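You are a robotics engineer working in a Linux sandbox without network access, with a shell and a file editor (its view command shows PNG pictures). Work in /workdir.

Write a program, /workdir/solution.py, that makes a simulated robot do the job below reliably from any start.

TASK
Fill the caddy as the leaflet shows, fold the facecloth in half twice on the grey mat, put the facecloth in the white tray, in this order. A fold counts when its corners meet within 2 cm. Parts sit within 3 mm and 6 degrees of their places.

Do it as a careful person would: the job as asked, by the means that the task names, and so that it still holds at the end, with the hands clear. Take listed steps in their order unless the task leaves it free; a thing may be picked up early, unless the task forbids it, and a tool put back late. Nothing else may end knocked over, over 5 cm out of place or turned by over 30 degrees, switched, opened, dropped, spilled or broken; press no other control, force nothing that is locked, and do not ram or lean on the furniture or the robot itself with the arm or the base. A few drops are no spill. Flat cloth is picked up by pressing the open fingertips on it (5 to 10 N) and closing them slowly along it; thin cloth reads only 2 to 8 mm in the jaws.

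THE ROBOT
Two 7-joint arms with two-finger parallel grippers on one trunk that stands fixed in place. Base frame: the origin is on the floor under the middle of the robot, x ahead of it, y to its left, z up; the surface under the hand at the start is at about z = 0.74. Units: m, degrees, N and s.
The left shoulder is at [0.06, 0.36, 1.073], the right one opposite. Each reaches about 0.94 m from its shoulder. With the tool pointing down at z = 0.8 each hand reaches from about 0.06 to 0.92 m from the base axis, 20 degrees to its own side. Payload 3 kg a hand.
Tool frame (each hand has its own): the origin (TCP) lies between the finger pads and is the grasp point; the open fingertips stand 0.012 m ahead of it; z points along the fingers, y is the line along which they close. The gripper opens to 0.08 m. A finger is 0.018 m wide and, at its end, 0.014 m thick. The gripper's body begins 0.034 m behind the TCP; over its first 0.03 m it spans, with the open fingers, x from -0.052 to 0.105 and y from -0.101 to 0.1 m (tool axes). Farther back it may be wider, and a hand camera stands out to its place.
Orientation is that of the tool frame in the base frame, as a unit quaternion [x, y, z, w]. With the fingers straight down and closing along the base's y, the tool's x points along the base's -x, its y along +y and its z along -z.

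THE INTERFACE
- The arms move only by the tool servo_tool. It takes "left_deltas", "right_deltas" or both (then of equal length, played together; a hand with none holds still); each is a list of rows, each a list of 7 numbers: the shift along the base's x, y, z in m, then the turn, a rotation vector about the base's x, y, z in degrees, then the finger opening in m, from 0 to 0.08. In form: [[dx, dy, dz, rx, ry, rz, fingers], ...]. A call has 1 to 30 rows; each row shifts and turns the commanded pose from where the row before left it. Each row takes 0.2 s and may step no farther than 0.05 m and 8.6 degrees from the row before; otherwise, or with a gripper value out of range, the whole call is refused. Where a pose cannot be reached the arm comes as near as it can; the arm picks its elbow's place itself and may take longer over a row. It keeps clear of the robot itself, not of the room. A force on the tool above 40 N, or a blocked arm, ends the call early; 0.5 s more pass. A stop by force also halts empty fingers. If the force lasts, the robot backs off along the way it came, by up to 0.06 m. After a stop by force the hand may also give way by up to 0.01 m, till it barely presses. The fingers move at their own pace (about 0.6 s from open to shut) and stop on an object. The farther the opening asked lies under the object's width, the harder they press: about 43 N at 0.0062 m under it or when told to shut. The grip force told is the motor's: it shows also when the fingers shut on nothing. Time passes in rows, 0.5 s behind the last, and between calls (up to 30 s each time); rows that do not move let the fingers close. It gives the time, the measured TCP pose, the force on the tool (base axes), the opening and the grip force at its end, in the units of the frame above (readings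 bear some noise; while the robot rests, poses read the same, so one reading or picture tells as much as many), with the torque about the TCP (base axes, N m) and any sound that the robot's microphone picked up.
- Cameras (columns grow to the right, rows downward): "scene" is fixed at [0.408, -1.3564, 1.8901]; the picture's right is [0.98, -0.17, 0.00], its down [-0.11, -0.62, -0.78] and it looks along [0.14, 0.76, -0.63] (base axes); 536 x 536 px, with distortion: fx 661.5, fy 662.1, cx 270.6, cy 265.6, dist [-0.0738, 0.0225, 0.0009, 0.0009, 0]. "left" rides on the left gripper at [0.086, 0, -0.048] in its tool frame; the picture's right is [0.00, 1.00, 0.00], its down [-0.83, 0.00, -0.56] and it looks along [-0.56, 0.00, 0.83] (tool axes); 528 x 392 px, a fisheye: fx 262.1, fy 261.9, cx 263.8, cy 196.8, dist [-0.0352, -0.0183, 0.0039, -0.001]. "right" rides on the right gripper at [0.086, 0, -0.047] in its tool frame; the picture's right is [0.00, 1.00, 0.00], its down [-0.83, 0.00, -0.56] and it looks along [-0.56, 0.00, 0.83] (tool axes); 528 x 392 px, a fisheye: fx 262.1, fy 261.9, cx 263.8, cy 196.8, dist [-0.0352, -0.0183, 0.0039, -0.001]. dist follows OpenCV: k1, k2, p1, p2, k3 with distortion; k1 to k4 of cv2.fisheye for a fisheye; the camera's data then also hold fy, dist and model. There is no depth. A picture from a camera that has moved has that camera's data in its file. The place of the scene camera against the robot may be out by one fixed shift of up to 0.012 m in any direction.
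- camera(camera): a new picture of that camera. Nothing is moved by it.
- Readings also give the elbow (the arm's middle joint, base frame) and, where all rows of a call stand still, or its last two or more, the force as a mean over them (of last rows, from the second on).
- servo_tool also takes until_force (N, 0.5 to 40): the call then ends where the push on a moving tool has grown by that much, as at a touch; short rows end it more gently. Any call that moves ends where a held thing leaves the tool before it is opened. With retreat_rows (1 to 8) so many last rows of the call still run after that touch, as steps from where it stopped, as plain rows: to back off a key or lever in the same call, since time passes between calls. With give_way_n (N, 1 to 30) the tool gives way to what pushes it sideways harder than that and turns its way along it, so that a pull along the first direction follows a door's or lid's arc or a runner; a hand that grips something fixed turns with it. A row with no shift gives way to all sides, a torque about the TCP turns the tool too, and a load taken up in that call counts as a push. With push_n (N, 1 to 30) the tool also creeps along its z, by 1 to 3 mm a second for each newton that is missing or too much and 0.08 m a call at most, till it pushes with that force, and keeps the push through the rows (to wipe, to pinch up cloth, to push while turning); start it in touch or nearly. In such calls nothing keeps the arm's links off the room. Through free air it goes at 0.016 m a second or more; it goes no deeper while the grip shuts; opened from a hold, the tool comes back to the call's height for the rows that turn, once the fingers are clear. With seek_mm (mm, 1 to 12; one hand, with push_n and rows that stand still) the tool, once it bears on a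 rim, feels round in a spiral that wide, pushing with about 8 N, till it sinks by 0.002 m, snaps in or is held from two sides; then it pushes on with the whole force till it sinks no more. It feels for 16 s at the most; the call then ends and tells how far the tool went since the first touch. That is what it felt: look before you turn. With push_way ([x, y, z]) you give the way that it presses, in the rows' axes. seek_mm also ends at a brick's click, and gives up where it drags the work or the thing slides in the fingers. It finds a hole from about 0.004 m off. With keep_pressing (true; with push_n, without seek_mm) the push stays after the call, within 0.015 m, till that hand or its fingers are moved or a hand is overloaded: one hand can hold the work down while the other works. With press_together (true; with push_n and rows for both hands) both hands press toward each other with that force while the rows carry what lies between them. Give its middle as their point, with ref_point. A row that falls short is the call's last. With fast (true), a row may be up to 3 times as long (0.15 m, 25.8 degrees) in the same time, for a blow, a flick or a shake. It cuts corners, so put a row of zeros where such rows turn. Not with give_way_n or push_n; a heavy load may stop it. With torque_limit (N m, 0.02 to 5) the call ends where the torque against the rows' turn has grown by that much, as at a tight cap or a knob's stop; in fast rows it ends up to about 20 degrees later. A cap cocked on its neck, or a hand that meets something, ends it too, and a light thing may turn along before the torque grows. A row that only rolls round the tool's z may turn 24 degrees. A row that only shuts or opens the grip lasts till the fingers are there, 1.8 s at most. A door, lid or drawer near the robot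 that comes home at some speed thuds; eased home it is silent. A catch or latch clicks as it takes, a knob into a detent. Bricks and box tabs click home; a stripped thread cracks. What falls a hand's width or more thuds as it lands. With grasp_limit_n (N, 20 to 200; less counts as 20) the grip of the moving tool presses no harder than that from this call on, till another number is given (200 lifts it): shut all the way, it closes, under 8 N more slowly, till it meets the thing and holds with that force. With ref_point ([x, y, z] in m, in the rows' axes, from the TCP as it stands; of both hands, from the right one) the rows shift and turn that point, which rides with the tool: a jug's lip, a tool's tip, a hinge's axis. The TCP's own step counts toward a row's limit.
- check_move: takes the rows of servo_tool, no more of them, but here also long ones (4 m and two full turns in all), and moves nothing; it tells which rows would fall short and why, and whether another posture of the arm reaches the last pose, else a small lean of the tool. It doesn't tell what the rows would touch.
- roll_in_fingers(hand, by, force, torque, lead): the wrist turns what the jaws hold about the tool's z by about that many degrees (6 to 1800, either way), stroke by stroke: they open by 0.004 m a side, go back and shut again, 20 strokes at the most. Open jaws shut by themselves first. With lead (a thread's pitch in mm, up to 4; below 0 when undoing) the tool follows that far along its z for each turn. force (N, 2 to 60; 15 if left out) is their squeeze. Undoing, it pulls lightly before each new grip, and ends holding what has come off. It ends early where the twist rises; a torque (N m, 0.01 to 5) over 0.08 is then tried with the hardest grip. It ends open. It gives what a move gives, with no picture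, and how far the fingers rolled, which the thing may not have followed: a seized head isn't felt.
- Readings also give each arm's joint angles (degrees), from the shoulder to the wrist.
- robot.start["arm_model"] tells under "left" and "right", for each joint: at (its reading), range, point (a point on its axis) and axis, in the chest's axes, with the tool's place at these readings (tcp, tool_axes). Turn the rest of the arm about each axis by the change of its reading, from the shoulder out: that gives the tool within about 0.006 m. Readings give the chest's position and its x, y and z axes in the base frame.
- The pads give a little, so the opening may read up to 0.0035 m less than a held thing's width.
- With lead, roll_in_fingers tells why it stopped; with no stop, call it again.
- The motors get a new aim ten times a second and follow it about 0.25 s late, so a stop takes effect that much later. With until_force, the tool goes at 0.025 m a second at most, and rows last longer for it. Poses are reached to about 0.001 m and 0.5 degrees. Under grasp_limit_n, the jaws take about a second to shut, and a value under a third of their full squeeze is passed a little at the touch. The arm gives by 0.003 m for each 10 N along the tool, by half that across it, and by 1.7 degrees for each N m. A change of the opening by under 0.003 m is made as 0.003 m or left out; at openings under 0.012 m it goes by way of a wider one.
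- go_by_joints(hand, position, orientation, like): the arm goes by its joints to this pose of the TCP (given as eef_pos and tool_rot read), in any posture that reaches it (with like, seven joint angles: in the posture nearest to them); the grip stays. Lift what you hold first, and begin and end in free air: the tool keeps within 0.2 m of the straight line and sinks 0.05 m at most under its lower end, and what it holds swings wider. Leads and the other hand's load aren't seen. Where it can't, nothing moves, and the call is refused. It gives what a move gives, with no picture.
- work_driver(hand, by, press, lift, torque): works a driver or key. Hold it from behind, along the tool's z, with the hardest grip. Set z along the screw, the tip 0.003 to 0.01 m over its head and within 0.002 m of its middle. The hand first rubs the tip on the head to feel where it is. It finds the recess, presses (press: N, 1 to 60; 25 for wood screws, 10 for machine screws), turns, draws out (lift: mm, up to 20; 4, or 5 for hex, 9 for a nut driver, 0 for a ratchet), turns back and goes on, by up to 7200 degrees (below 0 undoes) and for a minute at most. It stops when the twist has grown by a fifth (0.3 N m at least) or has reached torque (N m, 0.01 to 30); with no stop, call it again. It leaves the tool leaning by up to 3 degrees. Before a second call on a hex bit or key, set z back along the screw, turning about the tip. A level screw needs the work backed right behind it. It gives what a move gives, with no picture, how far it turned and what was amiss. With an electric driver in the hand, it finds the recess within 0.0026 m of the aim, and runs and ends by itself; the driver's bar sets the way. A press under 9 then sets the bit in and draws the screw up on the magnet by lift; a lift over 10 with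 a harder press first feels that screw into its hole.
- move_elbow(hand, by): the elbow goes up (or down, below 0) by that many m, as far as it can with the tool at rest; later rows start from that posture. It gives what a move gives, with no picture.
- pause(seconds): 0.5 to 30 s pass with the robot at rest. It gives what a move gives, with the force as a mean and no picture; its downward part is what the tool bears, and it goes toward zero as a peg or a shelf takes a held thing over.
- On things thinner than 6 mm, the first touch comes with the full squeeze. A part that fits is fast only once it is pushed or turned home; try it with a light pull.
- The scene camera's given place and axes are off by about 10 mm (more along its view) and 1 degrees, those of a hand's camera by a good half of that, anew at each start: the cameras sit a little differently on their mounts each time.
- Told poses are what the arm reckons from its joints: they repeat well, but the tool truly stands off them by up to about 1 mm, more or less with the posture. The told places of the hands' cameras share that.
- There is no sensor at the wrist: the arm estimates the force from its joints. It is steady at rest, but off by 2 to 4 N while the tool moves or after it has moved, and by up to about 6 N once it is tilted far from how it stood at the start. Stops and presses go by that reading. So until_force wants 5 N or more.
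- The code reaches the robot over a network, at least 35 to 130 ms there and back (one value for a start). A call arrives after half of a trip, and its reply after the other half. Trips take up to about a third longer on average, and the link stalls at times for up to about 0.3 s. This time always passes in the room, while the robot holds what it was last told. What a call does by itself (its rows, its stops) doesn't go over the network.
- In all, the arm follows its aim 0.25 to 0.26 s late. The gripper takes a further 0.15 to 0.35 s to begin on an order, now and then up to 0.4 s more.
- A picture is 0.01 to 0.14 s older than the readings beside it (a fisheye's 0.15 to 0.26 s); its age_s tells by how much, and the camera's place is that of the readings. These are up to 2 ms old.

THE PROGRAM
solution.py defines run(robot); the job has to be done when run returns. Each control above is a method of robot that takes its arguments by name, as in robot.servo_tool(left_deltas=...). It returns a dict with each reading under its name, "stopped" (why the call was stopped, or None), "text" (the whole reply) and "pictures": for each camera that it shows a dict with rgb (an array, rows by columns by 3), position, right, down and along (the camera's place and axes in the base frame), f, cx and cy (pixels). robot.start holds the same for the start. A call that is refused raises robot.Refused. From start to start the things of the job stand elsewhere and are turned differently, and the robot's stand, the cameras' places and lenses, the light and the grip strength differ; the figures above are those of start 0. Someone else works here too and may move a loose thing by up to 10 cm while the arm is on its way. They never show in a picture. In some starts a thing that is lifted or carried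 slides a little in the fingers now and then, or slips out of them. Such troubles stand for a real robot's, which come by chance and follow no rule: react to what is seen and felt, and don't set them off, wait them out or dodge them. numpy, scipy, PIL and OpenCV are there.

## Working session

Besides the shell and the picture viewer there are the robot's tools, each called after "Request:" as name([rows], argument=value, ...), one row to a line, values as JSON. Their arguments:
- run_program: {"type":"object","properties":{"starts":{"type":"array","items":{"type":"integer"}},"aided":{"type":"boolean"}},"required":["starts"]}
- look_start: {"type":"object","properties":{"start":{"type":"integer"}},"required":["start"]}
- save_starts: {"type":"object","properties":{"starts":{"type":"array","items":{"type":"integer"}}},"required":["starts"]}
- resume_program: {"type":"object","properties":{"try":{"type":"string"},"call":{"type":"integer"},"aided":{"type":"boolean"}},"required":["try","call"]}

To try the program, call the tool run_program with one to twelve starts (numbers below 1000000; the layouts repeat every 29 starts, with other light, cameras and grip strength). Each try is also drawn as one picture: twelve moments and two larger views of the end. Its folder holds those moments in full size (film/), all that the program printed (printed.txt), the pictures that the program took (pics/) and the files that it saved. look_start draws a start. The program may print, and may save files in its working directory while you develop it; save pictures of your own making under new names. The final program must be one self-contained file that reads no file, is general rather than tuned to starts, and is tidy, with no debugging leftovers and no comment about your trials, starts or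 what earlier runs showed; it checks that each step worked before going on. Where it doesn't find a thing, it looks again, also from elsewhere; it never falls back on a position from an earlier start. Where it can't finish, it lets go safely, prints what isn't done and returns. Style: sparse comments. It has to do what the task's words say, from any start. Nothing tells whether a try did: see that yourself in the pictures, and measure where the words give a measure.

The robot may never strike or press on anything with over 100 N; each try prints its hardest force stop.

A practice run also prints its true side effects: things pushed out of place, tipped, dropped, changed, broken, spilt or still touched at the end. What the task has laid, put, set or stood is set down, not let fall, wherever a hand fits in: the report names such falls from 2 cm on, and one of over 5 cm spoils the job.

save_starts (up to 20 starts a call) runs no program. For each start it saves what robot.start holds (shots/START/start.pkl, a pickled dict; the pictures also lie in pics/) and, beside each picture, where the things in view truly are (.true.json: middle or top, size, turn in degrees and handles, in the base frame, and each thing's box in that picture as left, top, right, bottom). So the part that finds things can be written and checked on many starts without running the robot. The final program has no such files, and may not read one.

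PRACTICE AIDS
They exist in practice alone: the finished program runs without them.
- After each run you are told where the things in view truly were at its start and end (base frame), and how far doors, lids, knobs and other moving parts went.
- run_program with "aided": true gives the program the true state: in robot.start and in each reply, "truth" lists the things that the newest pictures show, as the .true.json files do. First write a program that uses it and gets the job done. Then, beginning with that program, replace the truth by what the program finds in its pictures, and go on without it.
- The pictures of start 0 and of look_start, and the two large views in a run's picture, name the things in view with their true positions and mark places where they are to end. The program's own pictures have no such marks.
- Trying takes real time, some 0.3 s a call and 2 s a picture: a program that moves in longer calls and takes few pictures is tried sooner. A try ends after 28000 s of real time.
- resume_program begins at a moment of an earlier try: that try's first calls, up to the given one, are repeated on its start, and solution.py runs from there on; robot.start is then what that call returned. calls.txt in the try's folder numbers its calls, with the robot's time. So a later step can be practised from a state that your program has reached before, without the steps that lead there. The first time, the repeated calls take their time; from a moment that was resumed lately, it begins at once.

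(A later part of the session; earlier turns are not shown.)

```bash
cd /workdir; cat src/20_vision.py src/30_arms.py
```

```text
# How far a fit may move a thing: shifts (m) along and turns (degrees) about three axes.
ON_TABLE = (0.02, 0.02, 0, 0, 0, 15)
FREE = (0.01, 0.01, 0.01, 15, 15, 15)


def log_colour(rgb):
    logs = np.log(rgb + 4)
    return np.stack([logs[..., 0] - logs[..., 1], logs[..., 2] - logs[..., 1], logs.mean(-1)], -1)


def sample(image, uv, how=cv2.INTER_LINEAR):
    flat = uv.reshape(-1, 2).astype(np.float32)
    count = len(flat)
    maps = np.resize(flat, (-(-max(count, 1) // 1024), 1024, 2))
    out = cv2.remap(image, maps, None, how)
    return out.reshape(-1, *image.shape[2:])[:count].reshape(uv.shape[:-1] + image.shape[2:])


def box_corners(x, y, z):
    return np.array([[a, b, c] for a in x for b in y for c in z], float)


def finger_corners(opening, side):
    half = opening / 2
    tip = box_corners((-0.012, 0.012), (half - 0.001, half + 0.016), (-0.01, 0.013))
    root = box_corners((-0.013, 0.013), (half + 0.004, half + 0.028), (-0.034, -0.008))
    return np.vstack([tip, root]) * [1, side, 1]


class Eye:
    """A hand camera: the error of its mount and the colour in which it sees the table."""

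    def __init__(self):
        self.error = np.zeros(6)
        self.table = None

    def set(self, error, views):
        self.error = np.array(error, float)
        for view in views:
            view.aim()


class View:
    """One fisheye picture."""

    def __init__(self, picture, eye, tool, opening):
        self.picture, self.eye, self.tool, self.opening = picture, eye, tool, opening
        self.rgb = picture['rgb'].astype(np.float32)
        left, _, right = np.linalg.svd(np.array([picture[k] for k in ('right', 'down', 'along')]).T)
        self.told_axes = left @ right
        self.aim()
        if eye.table is None:
            eye.table = self.table_colour()
        colour = log_colour(cv2.GaussianBlur(self.rgb, (0, 0), 0.7)) - eye.table
        odds = {name: np.exp(-0.5 * (((colour - mean) / spread) ** 2).sum(-1).clip(0, 60)).astype(np.float32)
                for name, (mean, spread) in COLOURS.items()}
        total = sum(odds.values()) + 1e-6
        self.share = {name: value / total for name, value in odds.items()}
        self.share.update(dict.fromkeys(('light', 'tufts', 'dark'), self.share['white']))
        self.share['grey'] += self.share['white']

    def aim(self):
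        self.axes = self.told_axes @ Rot.from_rotvec(self.eye.error[3:]).as_matrix()
        self.p = np.array(self.picture['position']) + self.told_axes @ self.eye.error[:3]
        self.known_clear = None

    def project(self, points):
        q = (points - self.p) @ self.axes
        k = self.picture['dist']
        r = np.hypot(q[..., 0], q[..., 1]) + 1e-12
        t = np.minimum(np.arctan2(r, q[..., 2]), 1.6)
        t2 = t * t
        scale = t * (1 + t2 * (k[0] + t2 * (k[1] + t2 * (k[2] + t2 * k[3])))) / r
        return np.stack([self.picture['f'] * scale * q[..., 0] + self.picture['cx'],
                         self.picture['fy'] * scale * q[..., 1] + self.picture['cy']], -1)

    def table_colour(self):
        x, y = np.meshgrid(np.arange(0.56, 0.88, 0.004), np.arange(-0.3, 0.3, 0.004) + self.p[1])
        rgb = sample(cv2.GaussianBlur(self.rgb, (0, 0), 1.5), self.project(np.stack([x, y, 0 * x + TABLE], -1)))
        colour = log_colour(rgb.reshape(-1, 3))
        reddish = (colour[:, 0] > 0.07) & (abs(colour[:, 1]) < 0.16) & (colour[:, 2] > 4.3)
        return np.median(colour[reddish] if reddish.any() else colour, 0)

    def fill(self, canvas, points, value):
        hull = cv2.convexHull(self.project(points).astype(np.float32))
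        cv2.fillConvexPoly(canvas, np.round(hull * 16).astype(np.int32), value, shift=4)

    @property
    def clear(self):
        if self.known_clear is None:
            self.known_clear = self.clear_part()
        return self.known_clear

    def clear_part(self):
        """Pixels within the lens that the gripper doesn't hide."""
        rows, columns = np.indices(self.rgb.shape[:2])
        inside = np.hypot(columns - self.picture['cx'], rows - self.picture['cy']) < 0.95 * self.picture['f']
        clear = (inside & (rows > 2) & (rows < 0.88 * len(rows))).astype(np.uint8)
        for side in (1, -1):
            self.fill(clear, self.tool[0] + self.tool[1].apply(finger_corners(self.opening, side)), 0)
        return clear

    def paint(self, things):
        """Number of the piece seen at each pixel, and the list of pieces with their things."""
        canvas = np.zeros(self.clear.shape, np.uint8)
        pieces = [(None, None)]
        for thing in sorted(things, key=lambda t: (t.radius < 0.1, -np.linalg.norm((t.p - self.p)[:2]))):
            for piece in thing.pieces:
                self.fill(canvas, thing.world(thing.exposed(piece)), len(pieces))
                pieces.append((thing, piece))
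        return canvas, pieces

    def shows(self, thing, others):
        """Whether most of a thing would be in sight."""
        canvas, pieces = self.paint([thing, *others])
        seen = np.array([owner is thing for owner, _ in pieces])[canvas] & (self.clear > 0)
        return seen.sum() > max(0.8 * (self.paint([thing])[0] > 0).sum(), 300)

    def contour(self, thing, piece):
        """Points along the outline of a piece: in its own frame, in the picture, and their outward normals."""
        points = thing.exposed(piece)
        uv = self.project(thing.world(points))
        corners = points[cv2.convexHull(uv.astype(np.float32), returnPoints=False)[:, 0]]
        corners = np.vstack([corners, corners[:1]])
        outline = self.project(thing.world(corners))
        along = np.r_[0, np.cumsum(np.linalg.norm(np.diff(outline, axis=0), axis=1))]
        steps = np.arange(1, along[-1] - 1, max(3, along[-1] / 150))
        before, local, after = (np.stack([np.interp(steps + d, along, c) for c in corners.T], -1) for d in (-1, 0, 1))
        a, b, c = (self.project(thing.world(points)) for points in (before, local, after))
        length = np.linalg.norm(c - a, axis=1)
        normal = (c - a)[:, ::-1] * [1, -1] / (length[:, None] + 1e-9)
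        smooth = length > 0.95 * (np.linalg.norm(b - a, axis=1) + np.linalg.norm(c - b, axis=1))
        return local[smooth], b[smooth], normal[smooth]

    def edges(self, thing, scene, reach):
        """Edges found near the outline of a thing: its points, where they are seen, normals, number sought."""
        canvas, pieces = scene
        surfaces = np.array([piece.surface if piece else '' for _, piece in pieces])
        found, sought = [], 0
        for number, (owner, piece) in enumerate(pieces):
            if owner is not thing or piece.surface in ('tufts', 'cotton') or (
                    reach > 3 and piece.surface not in self.share):
                continue
            local, uv, normal = self.contour(thing, piece)
            inner, outer = (sample(canvas, uv + d * normal, cv2.INTER_NEAREST) for d in (-1.5, 2))
            keep = (inner == number) & (outer != number)
            keep &= (surfaces[outer] != piece.surface) | ((reach <= 3) & (outer < number - 1))
            for d in (-3, 3):
                keep &= sample(self.clear, uv + d * normal, cv2.INTER_NEAREST) > 0
            if keep.any():
                local, uv, normal = local[keep], uv[keep], normal[keep]
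                offset, good = self.step_along(uv, normal, piece.surface, reach)
                found.append(np.c_[local, uv + normal * offset[:, None], normal][good])
                sought += len(uv)
        found = np.vstack(found) if found else np.zeros((0, 7))
        return found[:, :3], found[:, 3:5], found[:, 5:7], sought

    def step_along(self, uv, normal, surface, reach):
        """Distance along each normal to an edge, and whether it is a clear one. From afar, colours tell which."""
        s = np.arange(-reach - 4, reach + 4.1, 0.5)
        lines = uv[:, None] + normal[:, None] * s[:, None]
        across = normal[:, None, ::-1] * [1, -1]
        rgb = sum(sample(self.rgb, lines + d * across, cv2.INTER_CUBIC) for d in (-1, 0, 1)) / 3
        slope = np.linalg.norm(rgb[:, 5:-9] - rgb[:, 9:-5], axis=-1) / np.sqrt(rgb[:, 7:-7].mean(-1).clip(0) + 20)
        merit = slope[:, 1:-1] * (slope[:, 1:-1] >= slope[:, :-2]) * (slope[:, 1:-1] >= slope[:, 2:])
        if reach > 3 and surface == 'dark':
            level = np.log(rgb.mean(-1).clip(1))
            merit *= (level[:, 11:-5] - level[:, 5:-11] > 0.08) * sample(self.share['wood'], lines[:, 13:-3])
        elif reach > 3:
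            level = sample(self.share[surface], lines)
            merit *= level[:, 3:-13] - level[:, 13:-3] > 0.4
        rows = np.arange(len(uv))
        best = (merit * (1 - 0.5 * (s[8:-8] / reach) ** 2)).argmax(1)
        a, b, c = (slope[rows, best + d] for d in (0, 1, 2))
        return s[best + 8] + 0.25 * (a - c) / np.minimum(a - 2 * b + c, -1e-6), merit[rows, best] > 0.6


def support(thing, views, others=()):
    """The share of a thing's visible outline that lies on edges."""
    hits = sought = 0
    for view in views:
        pixels = np.clip(0.18 / np.linalg.norm(thing.middle - view.p), 1, 2)
        local, uv, normal, count = view.edges(thing, view.paint([thing, *others]), 2 if pixels < 1.3 else 3)
        hits += (abs(((view.project(thing.world(local)) - uv) * normal).sum(1)) < pixels).sum()
        sought += count
    return hits / max(sought, 25)


def fit(thing, views, slack, reaches=(6, 3, 2), others=(), eye=None, axes=Rot.identity()):
    """Move a thing (and an eye's mount) until its outline lies on the edges seen."""
    scale = np.r_[slack[:3], np.radians(slack[3:]), np.repeat([0.01, 0.015], 3) * (eye is not None)]
    free = np.flatnonzero(scale)
    middle, q, mount = thing.middle, thing.q, eye.error if eye else None

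    def apply(x):
        change = np.zeros(12)
        change[free] = x * scale[free]
        thing.place(middle + axes.apply(change[:3]), Rot.from_rotvec(axes.apply(change[3:6])) * q)
        if eye:
            eye.set(mount + change[6:], views)

    def residuals(x):
        apply(x)
        return np.concatenate([((view.project(thing.world(local)) - uv) * normal).sum(1)
                               for view, (local, uv, normal, _) in zip(views, matches)] + [x])

    def slopes(x):
        here = residuals(x)
        return np.stack([(residuals(x + d) - here) / 1e-4 for d in np.eye(len(x)) * 1e-4], 1)

    x = np.zeros(len(free))
    for reach in reaches:
        matches = [view.edges(thing, view.paint([thing, *others]), reach) for view in views]
        x = least_squares(residuals, x, slopes, loss='cauchy', f_scale=reach / 4, xtol=1e-3, ftol=1e-4, max_nfev=15).x
        apply(x)
    thing.support = support(thing, views, others)
    return thing.support


class Trouble(Exception):
    """A step that didn't work."""


def attitude(yaw=0.0, pitch=0.0):
    """Fingers down and closing along y, then leaning away from the camera's side and turned about the vertical."""
    return Rot.from_euler('ZY', [yaw, -pitch], degrees=True) * Rot.from_quat([0, 1, 0, 0])


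def leaning(q, towards, degrees):
    """The attitude q with the wrist moved over towards a level direction."""
    return Rot.from_rotvec(np.radians(degrees) * np.array([-towards[1], towards[0], 0])) * q


def shoulder(hand):
    return np.array([0.06, 0.36 * SIDE[hand], 1.073])


def spare_reach(hand, p, q):
    fingers = q.apply(UP)
    wrist = p - 0.207 * fingers - shoulder(hand)
    along = (wrist * fingers).sum(-1)
    across = np.sqrt(np.maximum((wrist ** 2).sum(-1) - along ** 2, 0))
    return 0.708 - np.hypot(along, across - 0.088)


def yaw_of(hand, q):
    """The turn of a hand about the vertical, within the range of its wrist."""
    middle = -40 * SIDE[hand]
    return wrap(bearing(q.apply([0, 1, 0])) - 90 - middle) + middle


def turning(hand, start, end, least=1):
    """The number of steps of a turn that stays within the wrist's range, and the attitudes on its way."""
    turn = yaw_of(hand, end) - yaw_of(hand, start)
    lean = (spin(-turn) * end * start.inv()).as_rotvec()
    angle = np.hypot(turn, np.degrees(np.linalg.norm(lean))) + 0.1 * abs(turn) * np.linalg.norm(lean)
    count = max(least, int(np.ceil(angle / 7.5 - 1e-6)))
    return count, [spin(turn * t) * Rot.from_rotvec(lean * t) * start for t in np.linspace(0, 1, count + 1)]


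class Arms:
    """Moves both hands through absolute poses and takes their pictures."""

    def __init__(self, robot):
        self.robot = robot
        self.state = robot.start
        self.aim = {hand: self.pose(hand) for hand in HANDS}
        self.asked = {hand: 0.08 for hand in HANDS}
        self.eyes = {hand: Eye() for hand in HANDS}

    def pose(self, hand):
        return np.array(self.state[hand + '_eef_pos']), Rot.from_quat(self.state[hand + '_tool_rot'])

    def opening(self, hand):
        return self.state[hand + '_opening']

    def look(self, hand):
        picture = self.robot.camera(camera=hand)['pictures'][hand]
        return View(picture, self.eyes[hand], self.pose(hand), self.opening(hand))

    def rows(self, paths, step, rest):
        rows = {hand: [] for hand in paths}
        for leg in zip(*paths.values()):
            starts, count = dict(self.aim), 1
            for hand, (p, q, opening) in zip(paths, leg):
                p0, q0 = starts[hand]
                self.aim[hand] = p, q = p0 if p is None else np.array(p, float), q0 if q is None else q
                count = max(count, int(np.ceil(np.linalg.norm(p - p0) / step - 1e-6)), turning(hand, q0, q)[0])
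                if opening is not None:
                    self.asked[hand] = float(np.clip(opening, 0, 0.08))
            for hand in paths:
                (p0, q0), (p, q) = starts[hand], self.aim[hand]
                way = turning(hand, q0, q, count)[1]
                rows[hand] += [[*((p - p0) / count), *(b * a.inv()).as_rotvec(degrees=True), self.asked[hand]]
                               for a, b in zip(way, way[1:])]
        return {hand: rows[hand] + [[0] * 6 + [self.asked[hand]]] * rest for hand in paths}

    def move(self, paths, step=0.04, rest=0, **options):
        """Follow waypoints (position, attitude, opening; None keeps it). Gives why it ended early, or None."""
        rows = self.rows(paths, step, rest)
        for i in range(0, len(rows[next(iter(paths))]), 30):
            self.state = self.robot.servo_tool(**{hand + '_deltas': rows[hand][i:i + 30] for hand in paths}, **options)
            if self.state['stopped']:
                break
        why = self.state['stopped']
        for hand in paths:
            p, q = self.pose(hand)
            off = np.linalg.norm(p - self.aim[hand][0])
            free = np.linalg.norm(self.state[hand + '_contact_force']) < 5
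            if 'push_n' not in options and (off > 0.008 or (q * self.aim[hand][1].inv()).magnitude() > 0.07):
                why = why or 'the arm fell short'
            if why or 'push_n' in options or (free and off > 0.0015):
                self.aim[hand] = (p, q)
        return why

    def go(self, hand, p=None, q=None, opening=None, **options):
        return self.move({hand: [(p, q, opening)]}, **options)

    def travel(self, paths, **options):
        why = self.move(paths, **options)
        if why:
            raise Trouble(why)

    def shift(self, hand, by, **options):
        return self.go(hand, self.aim[hand][0] + by, **options)
```

```bash
cd /workdir; cat src/45_bench.py src/90_run.py
```

```text
CRUISE = 0.885
PLY = 0.005


class Bench:
    """What stands on the table, and how it is found."""

    def __init__(self, arms):
        self.arms = arms
        self.things = {name: Thing(name) for name in SHAPES}
        self.caddy, self.mat, self.tray = (self.things[name] for name in ('caddy', 'mat', 'tray'))
        self.found, self.seated = set(), []

    def others(self, *names):
        return [self.things[name] for name in self.things if name in self.found - {'mat', *names}]

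    def back_edge(self):
        """How far ahead the table is known to be free of the leaflet."""
        return max(self.caddy.points()[:, 0].max(), self.mat.p[0] + 0.17) + 0.015

    def park(self, hand):
        p = self.arms.aim[hand][0]
        self.arms.move({hand: [(at(p, max(p[2], 0.93)), None, None),
                               ((0.5, 0.42 * SIDE[hand], 1.0), attitude(), 0.08)]})

    def view_from(self, hand, p, yaw=0, opening=0.08):
        """A picture from a pose, or from as near to it as the arm reaches."""
        p, q, now = np.array(p, float), attitude(yaw), self.arms.aim[hand][0]
        p[0] = min(p[0], self.back_edge() - 0.04) if 'caddy' in self.found else p[0]
        p -= unit(at(p - shoulder(hand), 0)) * max(0, 0.005 - spare_reach(hand, p, q))
        self.arms.move({hand: [(at(now, max(now[2], CRUISE)), None, None), (at(p, max(p[2], CRUISE)), q, opening),
                               (p, None, None)]}, rest=1)
        return self.arms.look(hand)

    def views_round(self, hand, centre, height, opening=0.08):
        return [self.view_from(hand, at(centre[:2] - heading(yaw) * 0.3 * (height - 0.8), height), yaw, opening)
                for yaw in (60, 0, -60)]

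    def locate(self, thing, views, centre, reach, least=0.55):
        """Look for a thing that stands near a point; gives whether it was found."""
        others, step = self.others(thing.name), 0.006 if thing.radius < 0.1 else 0.012
        places = grid(np.subtract(centre[:2], reach), np.add(centre[:2], reach), step)
        places[:, 2] = TABLE + PLY * (thing.radius < 0.1) * self.over_cloth(places)
        places = places[(gap(places + 0.004 * UP, others) > 0.006) & (places[:, 0] > self.mat.p[0] - 0.21)]
        result = standing(thing, views, places, step, others)
        if result.support > least:
            thing.take_pose(result)
            self.found.add(thing.name)
        return result.support > least

    def over_cloth(self, places):
        return (abs(places - self.mat.p)[..., :2] < 0.135).all(-1)

    def survey_right(self):
        views = [self.view_from('right', p, yaw) for p, yaw in
                 (((0.6, -0.22, 1.02), 0), ((0.68, -0.33, 0.98), 65), ((0.62, -0.02, 1.0), -55))]
        places = grid((0.6, -0.32), (0.86, 0.2), 0.014)
        search(self.mat, views, places, 0.014, [0])
        views += [self.view_from('right', at(self.mat.p + by, 0.91), yaw) for by, yaw in
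                  (((-0.06, -0.1, 0), -25), ((-0.03, -0.16, 0), 60))]
        calibrate(self.arms.eyes['right'], views, self.mat, places, [0], [0])
        if self.mat.support < 0.3:
            raise Trouble('the mat was not found')
        self.found.add('mat')
        self.locate(self.tray, views, self.mat.p + (0.08, -0.4, 0), 0.18)
        self.locate(self.things['lid'], views, (0.7, -0.33), (0.22, 0.38))

    def survey_left(self):
        views = [self.view_from('left', p, yaw) for p, yaw in
                 (((0.68, 0.5, 1.0), -65), ((0.58, 0.34, 1.02), 0), ((0.68, 0.24, 1.0), 65))]
        places = grid((0.58, 0.0), (0.95, 0.62), 0.014)
        search(self.caddy, views, places, 0.014)
        views += [self.view_from('left', at(self.caddy.p + (-0.03, -0.01 * side, 0), 0.89), 65 * side)
                  for side in (1, 0, -1)]
        calibrate(self.arms.eyes['left'], views, self.caddy, places, None, [0, 180])
        if self.caddy.support < 0.6:
            raise Trouble('the caddy was not found')
        self.found.add('caddy')
        for name in ('bottle', 'block', 'bowl', 'dropper', 'brush', 'tub', 'jar'):
            self.locate(self.things[name], views[:3], (0.7, 0.35), (0.2, 0.4))

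    def track_caddy(self, views):
        """Fit the caddy where it was, or else search round there; what is in it goes along."""
        caddy, others = self.caddy.copy(), self.others('caddy')
        if fit(caddy, views, ON_TABLE, (6, 3, 2), others) < 0.5:
            places = grid(self.caddy.p - 0.13, self.caddy.p + 0.13, 0.012)
            yaws = self.caddy.yaw + np.arange(-45, 46, 15)
            caddy = standing(caddy, views, places, 0.012, self.others('caddy', *self.seated), yaws)
        if caddy.support < 0.5:
            return False
        self.caddy.take_pose(caddy)
        for name in self.seated:
            self.things[name].take_pose(seat_of(name, caddy))
        return True

    def is_there(self, thing, view):
        """Fit a standing thing near where it is thought to be; gives whether it is there."""
        fits = [thing.copy(), thing.copy()]
        for guess, reaches in zip(fits, ((3, 3, 2), (10, 5, 3, 2))):
            fit(guess, [view], ON_TABLE, reaches, self.others(thing.name))
        guess = max(fits, key=lambda result: result.support)
        trace('there', thing.name, fits[0].support, fits[1].support, (guess.p - thing.p) * 1000)
        if guess.support < 0.45 or likeness(guess, [view], guess.p[None], guess.q)[0] < 0.2:
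            return False
        thing.take_pose(guess)
        return True

    def is_seated(self, thing, views):
        """Whether the pictures show a thing in its place in the caddy."""
        seat = seat_of(thing.name, self.caddy)
        others = self.others(thing.name)
        fits = [Thing(thing.name, seat.p + rise * UP, seat.q, seat.sunk - rise) for rise in (0, seat.sunk)]
        for guess in fits:
            fit(guess, views, (0.0003, 0.0003, 0, 0, 0, 0.3), (3, 2), others)
        shift = np.linalg.norm(fits[0].p - seat.p)
        trace('seen', thing.name, fits[0].support, fits[1].support, shift * 1000)
        if fits[0].support < max(0.6, fits[1].support - 0.05) or shift > 0.0028:
            return False
        thing.take_pose(seat)
        self.found.add(thing.name)
        return True

    def neighbours_moved(self, view, target):
        """Find anew the loose things near the target that are plainly no longer where they were."""
        moved = False
        for thing in self.others(target.name, 'caddy', 'tray', *self.seated):
            was = thing.p
            if np.linalg.norm(was - target.p) < 0.2 and thing.tilt < 1 and view.shows(thing, self.others(thing.name)):
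                if likeness(thing, [view], was[None], thing.q)[0] < 0.1 and self.locate(thing, [view], was, 0.12, 0.7):
                    trace('neighbour', thing.name, (thing.p - was) * 1000)
                    moved |= np.linalg.norm(thing.p - was) > 0.008
        return moved

    def find(self, hand, thing):
        """Look from several sides for a thing, however it stands or lies, first near where it last was."""
        self.found.discard(thing.name)
        known = thing.p[0] > 0.3
        centre = thing.middle if known else np.array([0.66, 0.33 * SIDE[hand], TABLE])
        for reach, height in ((0.13, 0.9), (0.3, 1.0)) if known else ((0.35, 1.0),):
            views = self.views_round(hand, centre, height)
            if hand == 'left' and self.track_caddy(views) and self.is_seated(thing, views):
                return
            if self.locate(thing, views, centre, reach, 0.75):
                return
            others = self.others(thing.name)
            on_table, seat = Thing(thing.name), seat_of(thing.name, self.caddy)
            self.locate(on_table, views, centre, reach)
            self.found.discard(thing.name)
            on_caddy = standing(thing, views, self.caddy.world(grid((-0.115, -0.065), (0.12, 0.07), 0.006, 0.024)),
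                                0.006, others)
            guesses = [Thing(thing.name, seat.p + share * seat.sunk * UP, seat.q) for share in (0.5, 1)]
            anyhow = fallen(thing, views, centre, reach, others, guesses)
            thing.take_pose(max(on_table, on_caddy, anyhow, key=lambda found: found.support - 0.06 * (found is anyhow)))
            trace('find', thing.name, on_table.support, on_caddy.support, anyhow.support, anyhow.middle * 1000, anyhow.tilt)
            if thing.support > 0.55:
                if thing.name == 'block' and thing.tilt > 90:
                    thing.place(thing.middle, thing.q * Rot.from_euler('x', np.pi))
                self.found.add(thing.name)
                return
        thing.take_pose(Thing(thing.name, centre))
        raise Trouble(f'the {thing.name} was not found')


def run(robot):
    bench = Bench(Arms(robot))
    bench.survey_right()
    bench.park('right')
    bench.survey_left()
    Filler(bench).fill()
    bench.park('left')
```

```bash
cd /workdir; cat src/50_caddy.py src/40_plan.py
```

```text
ORDER = ('bottle', 'jar', 'tub', 'block', 'lid', 'brush', 'dropper', 'bowl')
# Where round the aim a part is tried, should it meet the rim of its pocket.
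PROBES = [np.zeros(2)] + [radius * heading(turn) for radius, step in ((0.001, 120), (0.0015, 100))
                          for turn in np.arange(4) * step + radius * 6e4]


class Grasp:
    """A thing in the fingers of a hand."""

    def __init__(self, bench, hand, thing, grip, planned):
        self.bench, self.arms, self.hand, self.thing, self.width = bench, bench.arms, hand, thing, grip[1]
        self.arms.go(hand, opening=0, rest=4, grasp_limit_n=20 if thing.name == 'block' else 40)
        self.arms.go(hand, rest=3)
        self.opening = self.arms.opening(hand)
        p, q = self.arms.pose(hand)
        closing = q.apply([0, 1, 0])
        thing.p = thing.p + closing * ((p - planned) @ closing)
        self.note()

    def note(self):
        p, q = self.arms.pose(self.hand)
        self.offset, self.turn = q.inv().apply(self.thing.p - p), q.inv() * self.thing.q

    def holds(self):
        opening = self.arms.opening(self.hand)
        return max(self.width - 0.012, self.opening - 0.004, 0.006) < opening < self.width + 0.005

    def move(self, waypoints, **options):
        """Move the hand; raises if the thing is lost. Gives why the move ended early, or None."""
        why = self.arms.move({self.hand: waypoints}, **options)
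        p, q = self.arms.pose(self.hand)
        self.thing.p, self.thing.q = p + q.apply(self.offset), q * self.turn
        if not self.holds():
            raise Trouble(f'the {self.thing.name} slipped out')
        return why

    def measure(self, view):
        """See how far to one side of the pads the thing sits."""
        guess, axes = self.thing.copy(), spin(yaw_of(self.hand, view.tool[1]))
        fit(guess, [view], (0.001, 0, 0, 0, 0, 0), (3, 2), self.bench.others(guess.name), axes=axes)
        trace('measure', guess.name, guess.support, (guess.p - self.thing.p) * 1000)
        if guess.support > 0.6:
            self.thing.take_pose(guess)
            self.note()

    def clear_height(self, p, q):
        """The lowest height at which the hand and its load pass over everything on the way to a pose."""
        (p0, q0), others = self.arms.aim[self.hand], self.bench.others(self.thing.name)
        load = np.vstack([hand_points(self.width), self.turn.apply(self.thing.corners[::3]) + self.offset])
        count, way = turning(self.hand, q0, q, 16)
        swept = np.vstack([turn.apply(load) + at(p0 + (p - p0) * k / count, 0) for k, turn in enumerate(way)])
        height = max(p0[2] + 0.015, p[2], TABLE + 0.025 - swept[:, 2].min())
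        while gap(swept + height * UP, others).min() < 0.02 and height < 0.96:
            height += 0.01
        return height

    def carry(self, foot, q):
        """Bring the thing's foot to a point, with the hand at an attitude."""
        p, now = foot - q.apply(self.offset), self.arms.aim[self.hand][0]
        height = self.clear_height(p, q)
        trace('carry', self.thing.name, (height - p[2] + foot[2]) * 1000)
        why = self.move([(at(now, height), None, None), (at(p, height), q, None)], step=0.025)
        why = why or self.move([(p, None, None)], step=0.015, rest=2)
        if why:
            raise Trouble(why)

    def line_up(self, foot, yaw):
        thing, (aim, q), p = self.thing, self.arms.aim[self.hand], self.arms.pose(self.hand)[0]
        turn = spin(wrap(yaw - thing.yaw, thing.period) if thing.period else 0)
        self.move([(foot + turn.apply(p - thing.p) + 0.7 * (aim - p), turn * q, None)], step=0.005, rest=1)

    def lower(self, by):
        """Go down till the thing bears on something; gives whether it does."""
        down = self.arms.aim[self.hand][0] - by * UP
        return bool(self.move([(down, None, None)], step=0.002, rest=1, until_force=7))

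    def let_go(self):
        self.arms.go(self.hand, opening=self.width + 0.009, rest=4)
        self.arms.shift(self.hand, 0.055 * UP, step=0.012, rest=1)

    def set_down(self, goal, q):
        self.carry(goal.p + 0.02 * UP, q)
        self.lower(0.035)
        self.let_go()
        self.thing.p, self.thing.q = at(self.thing.p, goal.p[2]), spin(self.thing.yaw)


class Filler:
    """Puts the parts into the caddy."""

    def __init__(self, bench):
        self.bench, self.arms, self.grasp = bench, bench.arms, None

    def approach(self, hand, pose, grip, height):
        now = self.arms.aim[hand][0]
        self.arms.travel({hand: [(at(now, max(now[2], CRUISE)), None, None),
                                 (at(pose.p, CRUISE), pose.q, grip[1] + 0.024)]})
        self.arms.travel({hand: [(at(pose.p, height), None, None)]}, step=0.02, rest=2)

    def close(self, hand, thing, grip, p):
        self.grasp = Grasp(self.bench, hand, thing, grip, p)
        if not self.grasp.holds():
            raise Trouble(f'the {thing.name} was missed')

    def take(self, hand, thing, goal):
        """Grip a standing thing; gives the hand's attitude for standing it at the goal."""
        arms, bench = self.arms, self.bench
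        grip, pose, put, _ = plan_transfer(hand, thing, [goal], bench.others(thing.name), bench.back_edge())
        trace('plan', thing.name, grip, pose.room, put.room)
        planned, hover = thing.copy(), thing.p[2] + thing.height + 0.028
        self.approach(hand, pose, grip, hover)
        view = arms.look(hand)
        if not bench.is_there(thing, view) or np.linalg.norm(thing.p - planned.p) > 0.012:
            raise Trouble(f'the {thing.name} has moved')
        if bench.neighbours_moved(view, thing):
            return self.take(hand, thing, goal)
        turn = spin(wrap(thing.yaw - planned.yaw, thing.period) if thing.period else 0)
        p = thing.p + turn.apply(pose.p - planned.p)
        arms.travel({hand: [(at(p, hover), turn * pose.q, None)]})
        arms.travel({hand: [(p, None, None)]}, step=0.005, rest=1, until_force=9)
        self.close(hand, thing, grip, p)
        return put.q

    def free_spots(self, hand, thing, tilt=0):
        """The thing as it would rest, at a tilt, at the roomiest places on the table."""
        bench = self.bench
        places = grid((bench.mat.p[0] - 0.13, -0.55), (0.8, 0.62), 0.04)
        places[:, 2] += PLY * bench.over_cloth(places)
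        room = gap(places + 0.01 * UP, bench.others(thing.name)).clip(None, 0.14)
        on_hem = ~bench.over_cloth(places) & (abs(places - bench.mat.p)[:, :2] < 0.22).all(1)
        merit = room - 0.1 * np.linalg.norm(places - thing.p, axis=1) - on_hem - (places[:, 1] * SIDE[hand] < -0.05)
        merit -= 0.06 * bench.over_cloth(places)
        lean = Rot.from_euler('x', tilt, degrees=True)
        rise = -lean.apply(thing.corners)[:, 2].min() if tilt else 0
        return [Thing(thing.name, p + rise * UP, spin(yaw) * lean) for p in places[np.argsort(-merit)[:9:3]]
                for yaw in (range(0, 360, 60) if tilt else (0, 45) if thing.period else (0,))]

    def stand_up(self, hand, thing):
        """Pick up a thing that leans, lies or rests on another; stand it on the table or, failing that, lay it there."""
        bench = self.bench
        for tilt in (0, 55 if thing.name == 'lid' else 90):
            grip, pose, put, goal = plan_transfer(hand, thing, self.free_spots(hand, thing, tilt),
                                                  bench.others(thing.name), bench.back_edge())
            trace('stand_up', thing.name, thing.middle * 1000, thing.tilt, tilt, grip, pose.room, put.room, pose.merit, put.merit, goal.p * 1000, pose.q.apply(UP), put.q.apply(UP))
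            if min(pose.room, put.room) > -0.003 and min(pose.merit, put.merit) > -0.2:
                break
        else:
            raise Trouble(f'there is no room to take the {thing.name}')
        self.approach(hand, pose, grip, pose.p[2] + 0.04)
        self.arms.go(hand, pose.p, step=0.004, rest=1, until_force=7)
        self.close(hand, thing, grip, pose.p)
        self.grasp.set_down(goal, put.q)
        bench.found.discard(thing.name)

    def seat(self, thing, q):
        """Bring the held thing into its place in the caddy and let go."""
        bench, grasp = self.bench, self.grasp
        aimed = seat_of(thing.name, bench.caddy)
        depth = aimed.sunk
        grasp.carry(aimed.p + (depth + 0.018) * UP, q)
        view = self.arms.look('left')
        grasp.measure(view)
        if not bench.track_caddy([view]) or np.linalg.norm(seat_of(thing.name, bench.caddy).p - aimed.p) > 0.008:
            raise Trouble('the caddy has moved')
        goal = seat_of(thing.name, bench.caddy)
        for attempt, offset in enumerate(PROBES):
            grasp.line_up(goal.p + (*offset, depth + (0.004 if attempt else 0.012)), goal.yaw)
            grasp.lower(thing.p[2] - goal.p[2] + 0.003)
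            trace('down', thing.name, attempt, (thing.p - goal.p) * 1000, wrap(thing.yaw - goal.yaw, 90))
            if abs(thing.p[2] - goal.p[2] - depth) < 0.002 and grasp.width > 0.02 and attempt % 4 == 0:
                grasp.move([(None, None, None)], rest=1, push_n=8, seek_mm=4, push_way=[0, 0, -1])
                trace('seek', thing.name, (thing.p - goal.p) * 1000)
            rise = thing.p[2] - goal.p[2]
            if rise < max(0.002, depth - 0.005):
                if thing.name == 'jar':
                    self.draw_near()
                grasp.let_go()
                return
            if rise > depth + 0.003:
                break
            grasp.move([(self.arms.aim['left'][0] + (depth + 0.004 - rise) * UP, None, None)], step=0.004)
        raise Trouble(f'the {thing.name} does not go into its place')

    def draw_near(self):
        """Slide the caddy closer by the seated jar, if the brush's pocket is out of an upright hand's reach."""
        bench = self.bench
        short = -spare_reach('left', seat_of('brush', bench.caddy).p + 0.026 * UP, attitude())
        if short > 0.005:
            room = gap(np.vstack([thing.points() for thing in bench.others('caddy', 'jar', *bench.seated)]),
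                       [bench.caddy]).min()
            by = np.array([-min(short + 0.012, room - 0.004, 0.04), 0, 0]).clip(None, 0)
            trace('pull', short, room, by * 1000)
            self.grasp.move([(self.arms.aim['left'][0] + by, None, None)], step=0.004, rest=1)
            bench.caddy.p = bench.caddy.p + by

    def recover(self, hand, thing):
        """After trouble: stand a held thing on the table, get clear, and take nothing about it for granted."""
        grasp, bench = self.grasp, self.bench
        if grasp and grasp.holds():
            try:
                grasp.move([(self.arms.aim[hand][0] + 0.03 * UP, None, None)], step=0.01, rest=1)
                if hand == 'left':
                    bench.track_caddy([self.arms.look(hand)])
                upright = Rot.from_rotvec(np.cross(thing.q.apply(UP), UP)) * self.arms.aim[hand][1]
                grasp.set_down(self.free_spots(hand, thing)[0], upright)
            except Trouble:
                self.arms.go(hand, at(self.arms.aim[hand][0], TABLE + 0.02), step=0.004, until_force=7)
        if self.arms.asked[hand] == 0:
            self.arms.go(hand, opening=grasp.width + 0.009, rest=4)
        bench.found.discard(thing.name)

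    def work(self, hand, thing, done, step):
        """Repeat a step on a thing until it is done, finding the thing and standing it up as needed."""
        for _ in range(24):
            known = thing.name in self.bench.found
            if known and done(thing):
                return
            self.grasp = None
            try:
                if not known:
                    self.bench.find(hand, thing)
                elif thing.tilt > 1 or thing.p[2] > TABLE + PLY + 0.001:
                    self.stand_up(hand, thing)
                else:
                    step(thing)
            except Trouble as trouble:
                trace('TROUBLE', trouble)
                self.recover(hand, thing)
        raise Trouble(f'the {thing.name} could not be put in its place')

    def put_in(self, thing):
        bench = self.bench
        self.seat(thing, self.take('left', thing, seat_of(thing.name, bench.caddy)))
        views = [self.arms.look('left')]
        thing.take_pose(seat_of(thing.name, bench.caddy))
        if not (bench.track_caddy(views) and bench.is_seated(thing, views)):
            raise Trouble(f'the {thing.name} is not seen in its place')

    def pass_on(self, thing):
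        """Set a thing down on the cloth, where both hands reach."""
        x, y, _ = self.bench.mat.p
        goal = Thing(thing.name, (x - 0.05, np.clip(0, y - 0.06, y + 0.07), TABLE + PLY))
        q = self.take('right', thing, goal)
        self.grasp.set_down(goal, q)

    def fill(self):
        bench = self.bench
        for name in ORDER:
            thing = bench.things[name]
            if name == 'lid':
                bench.park('left')
                self.work('right', thing, lambda lid: spare_reach('left', lid.p + 0.03 * UP, attitude()) > 0,
                          self.pass_on)
                bench.park('right')
            self.work('left', thing, lambda part: part.sunk > 0, self.put_in)
            bench.seated.append(name)


# Ways to hold each thing: height of the grip over its foot, width there, turn of the hand against the thing,
# and how far from its middle (m, degrees).
GRIPS = {
    'bottle': [(0.076, 0.018, 0, 0)], 'jar': [(0.042, 0.05, 0, 0)], 'block': [(0.072, 0.025, 0, 0)],
    'tub': [(0.044, 0.037, 0, 0)], 'lid': [(0.029, 0.013, 0, 0)], 'dropper': [(0.055, 0.015, 0, 0)],
    'bowl': [(0.036, 0.056, 0, 0)],
    'brush': [(0.026, 0.066, 90, -0.004), (0.026, 0.021, 0, 0.021), (0.026, 0.021, 0, -0.021)],
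}
FALLEN_GRIPS = {
    'bottle': [(0.048, 0.03, 0, 0)], 'jar': [(0.032, 0.05, 0, 0)], 'block': [(0.05, 0.025, 0, 0)],
    'tub': [(0.032, 0.037, 0, 0)], 'lid': [(0.014, 0.052, 0, 0)], 'dropper': [(0.032, 0.025, 0, 0)],
    'bowl': [(0.03, 0.054, 0, 0)], 'brush': [(0.014, 0.07, 90, 0)],
}


def hand_points(opening):
    """Points over the gripper, its camera, its fingers and the wrist, in the tool's frame."""
    half = opening / 2
    parts = [((-0.022, 0.022), (-0.102, 0.102), -0.034), ((-0.033, 0.033), (-0.04, 0.04), -0.055),
             ((-0.053, -0.02), (-0.016, 0.016), -0.038), ((0.072, 0.108), (-0.016, 0.016), -0.042),
             ((0.02, 0.072), (-0.016, 0.016), -0.05)]
    for side in (1, -1):
        parts += [((-0.011, 0.011), (side * half, side * (half + 0.015)), 0.012),
                  ((-0.011, 0.011), (side * half, side * (half + 0.027)), -0.01)]
    faces = [box_corners(*(np.linspace(a, b, int(abs(b - a) / 0.012) + 2) for a, b in (x, y)), [z]) for x, y, z in parts]
    wrist = [np.c_[heading(np.arange(0, 360, 30)).T * radius, np.full(12, z)]
             for radius, z in ((0.055, -0.09), (0.06, -0.13), (0.09, -0.17), (0.09, -0.22))]
    return np.vstack(faces + wrist)


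def gap(points, things):
    """Distance from each point to the nearest of the things, below zero inside one."""
    nearest = np.ones(points.shape[:-1])
    for thing in things:
        local = (points - thing.p) @ thing.q.as_matrix()
        for piece in thing.pieces:
            half = np.ptp(piece.rings[0, :, :2], axis=0) / 2
            if thing.period:
                outside = abs(local[..., :2] - piece.rings[0, :, :2].mean(0)) - half
                level = np.linalg.norm(outside.clip(0), axis=-1) + outside.max(-1).clip(None, 0)
            else:
                level = np.linalg.norm(local[..., :2], axis=-1) - half[0]
            above = local[..., 2] - piece.rings[1, 0, 2]
            distance = np.hypot(level.clip(0), above.clip(0)) + np.maximum(level, above).clip(None, 0)
            nearest = np.minimum(nearest, distance)
    return nearest


class Pose(NamedTuple):
    merit: float
    p: np.ndarray
    q: Rot
    room: float


def best_pose(hand, thing, grip, pitch, play, things, back):
    """The best way round for the hand to hold a thing where it is, with so much play between the fingers."""
    height, width, turn, offset = grip
    things = [other for other in things if np.linalg.norm(other.p - thing.p) < 0.2 + other.radius]
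    yaws = turn + np.arange(0, 360, thing.period or 7.5)
    q = thing.q * Rot.from_euler('z', yaws[:, None], degrees=True) * attitude(0, pitch)
    usable = (abs(q.apply([0, 1, 0])[:, 2]) < 0.35) & (q.apply(UP)[:, 2] < -0.3)
    if not usable.any():
        return Pose(-9, thing.p, q[0], -1)
    yaws, q = yaws[usable], q[usable]
    p = thing.world(height * UP + offset * np.c_[heading(yaws).T, 0 * yaws])
    p[:, 2] = np.maximum(p[:, 2], max(thing.points()[:, 2].min(), TABLE) + 0.0185)
    world = np.einsum('kij,nj->kni', q.as_matrix(), hand_points(min(width + play, 0.08))) + p[:, None]
    leaflet = (back + 0.7 * (world[..., 2] - TABLE) - world[..., 0]) * 0.8 + 0.01
    room = np.minimum(gap(world, things), np.minimum(leaflet, world[..., 2] - TABLE + 0.002)).min(1)
    camera, seen = p + q.apply([0.086, 0, -0.048]), thing.p + 0.02 * UP
    sight = gap(seen + (camera - seen)[:, None] * np.linspace(0.3, 0.9, 7)[:, None], things).min(1)
    closing = q.apply([0, 1, 0]).T
    yaws = wrap(bearing(closing) - 90 + 40 * SIDE[hand]) - 40 * SIDE[hand]
    wrist = SIDE[hand] * (yaws - bearing(thing.p - shoulder(hand)))
    spare = spare_reach(hand, p, q)
    merit = np.minimum(room, 0.008) * 3 + np.minimum(room, 0.02) + 0.2 * sight.clip(-0.01, 0.01) - 4e-5 * abs(wrist)
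    merit += 20 * np.minimum(spare - 0.002, 0) + np.minimum(spare - 0.01, 0) - (wrist > 110) - (wrist < -195)
    merit -= 0.5 * closing[2] ** 2
    best = merit.argmax()
    return Pose(merit[best], p[best], q[best], room[best])


def plan_transfer(hand, thing, goals, things, back):
    """Choose the grip and the hand's poses for taking a thing and standing it at one of the goals."""
    pitches = (0, 5, -5, 10, -10, 15, -15, 20) if thing.tilt < 3 else range(-140, 141, 10)
    plans = []
    for grip in GRIPS[thing.name] + FALLEN_GRIPS[thing.name] * int(thing.tilt > 20):
        for pitch in pitches:
            take = best_pose(hand, thing, grip, pitch, 0.024, things, back)
            for goal in goals if take.room > -0.01 or not plans else ():
                put = best_pose(hand, goal, grip, pitch, 0.012, things, back)
                plans.append((take.merit + put.merit - 4e-4 * abs(pitch) - 0.2 * abs(grip[3]), grip, take, put, goal))
    return max(plans, key=lambda plan: plan[0])[1:]


def seat_of(name, caddy):
    """The thing as it stands once it is in its place."""
    u, v, _, depth = POCKETS['jar' if name == 'lid' else name]
    foot = caddy.world(np.array([u, v, 24 - depth]) / 1000)
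    return Thing(name, foot + 0.043 * UP, caddy.q, 0.0069) if name == 'lid' else Thing(name, foot, caddy.q, depth / 1000)
```

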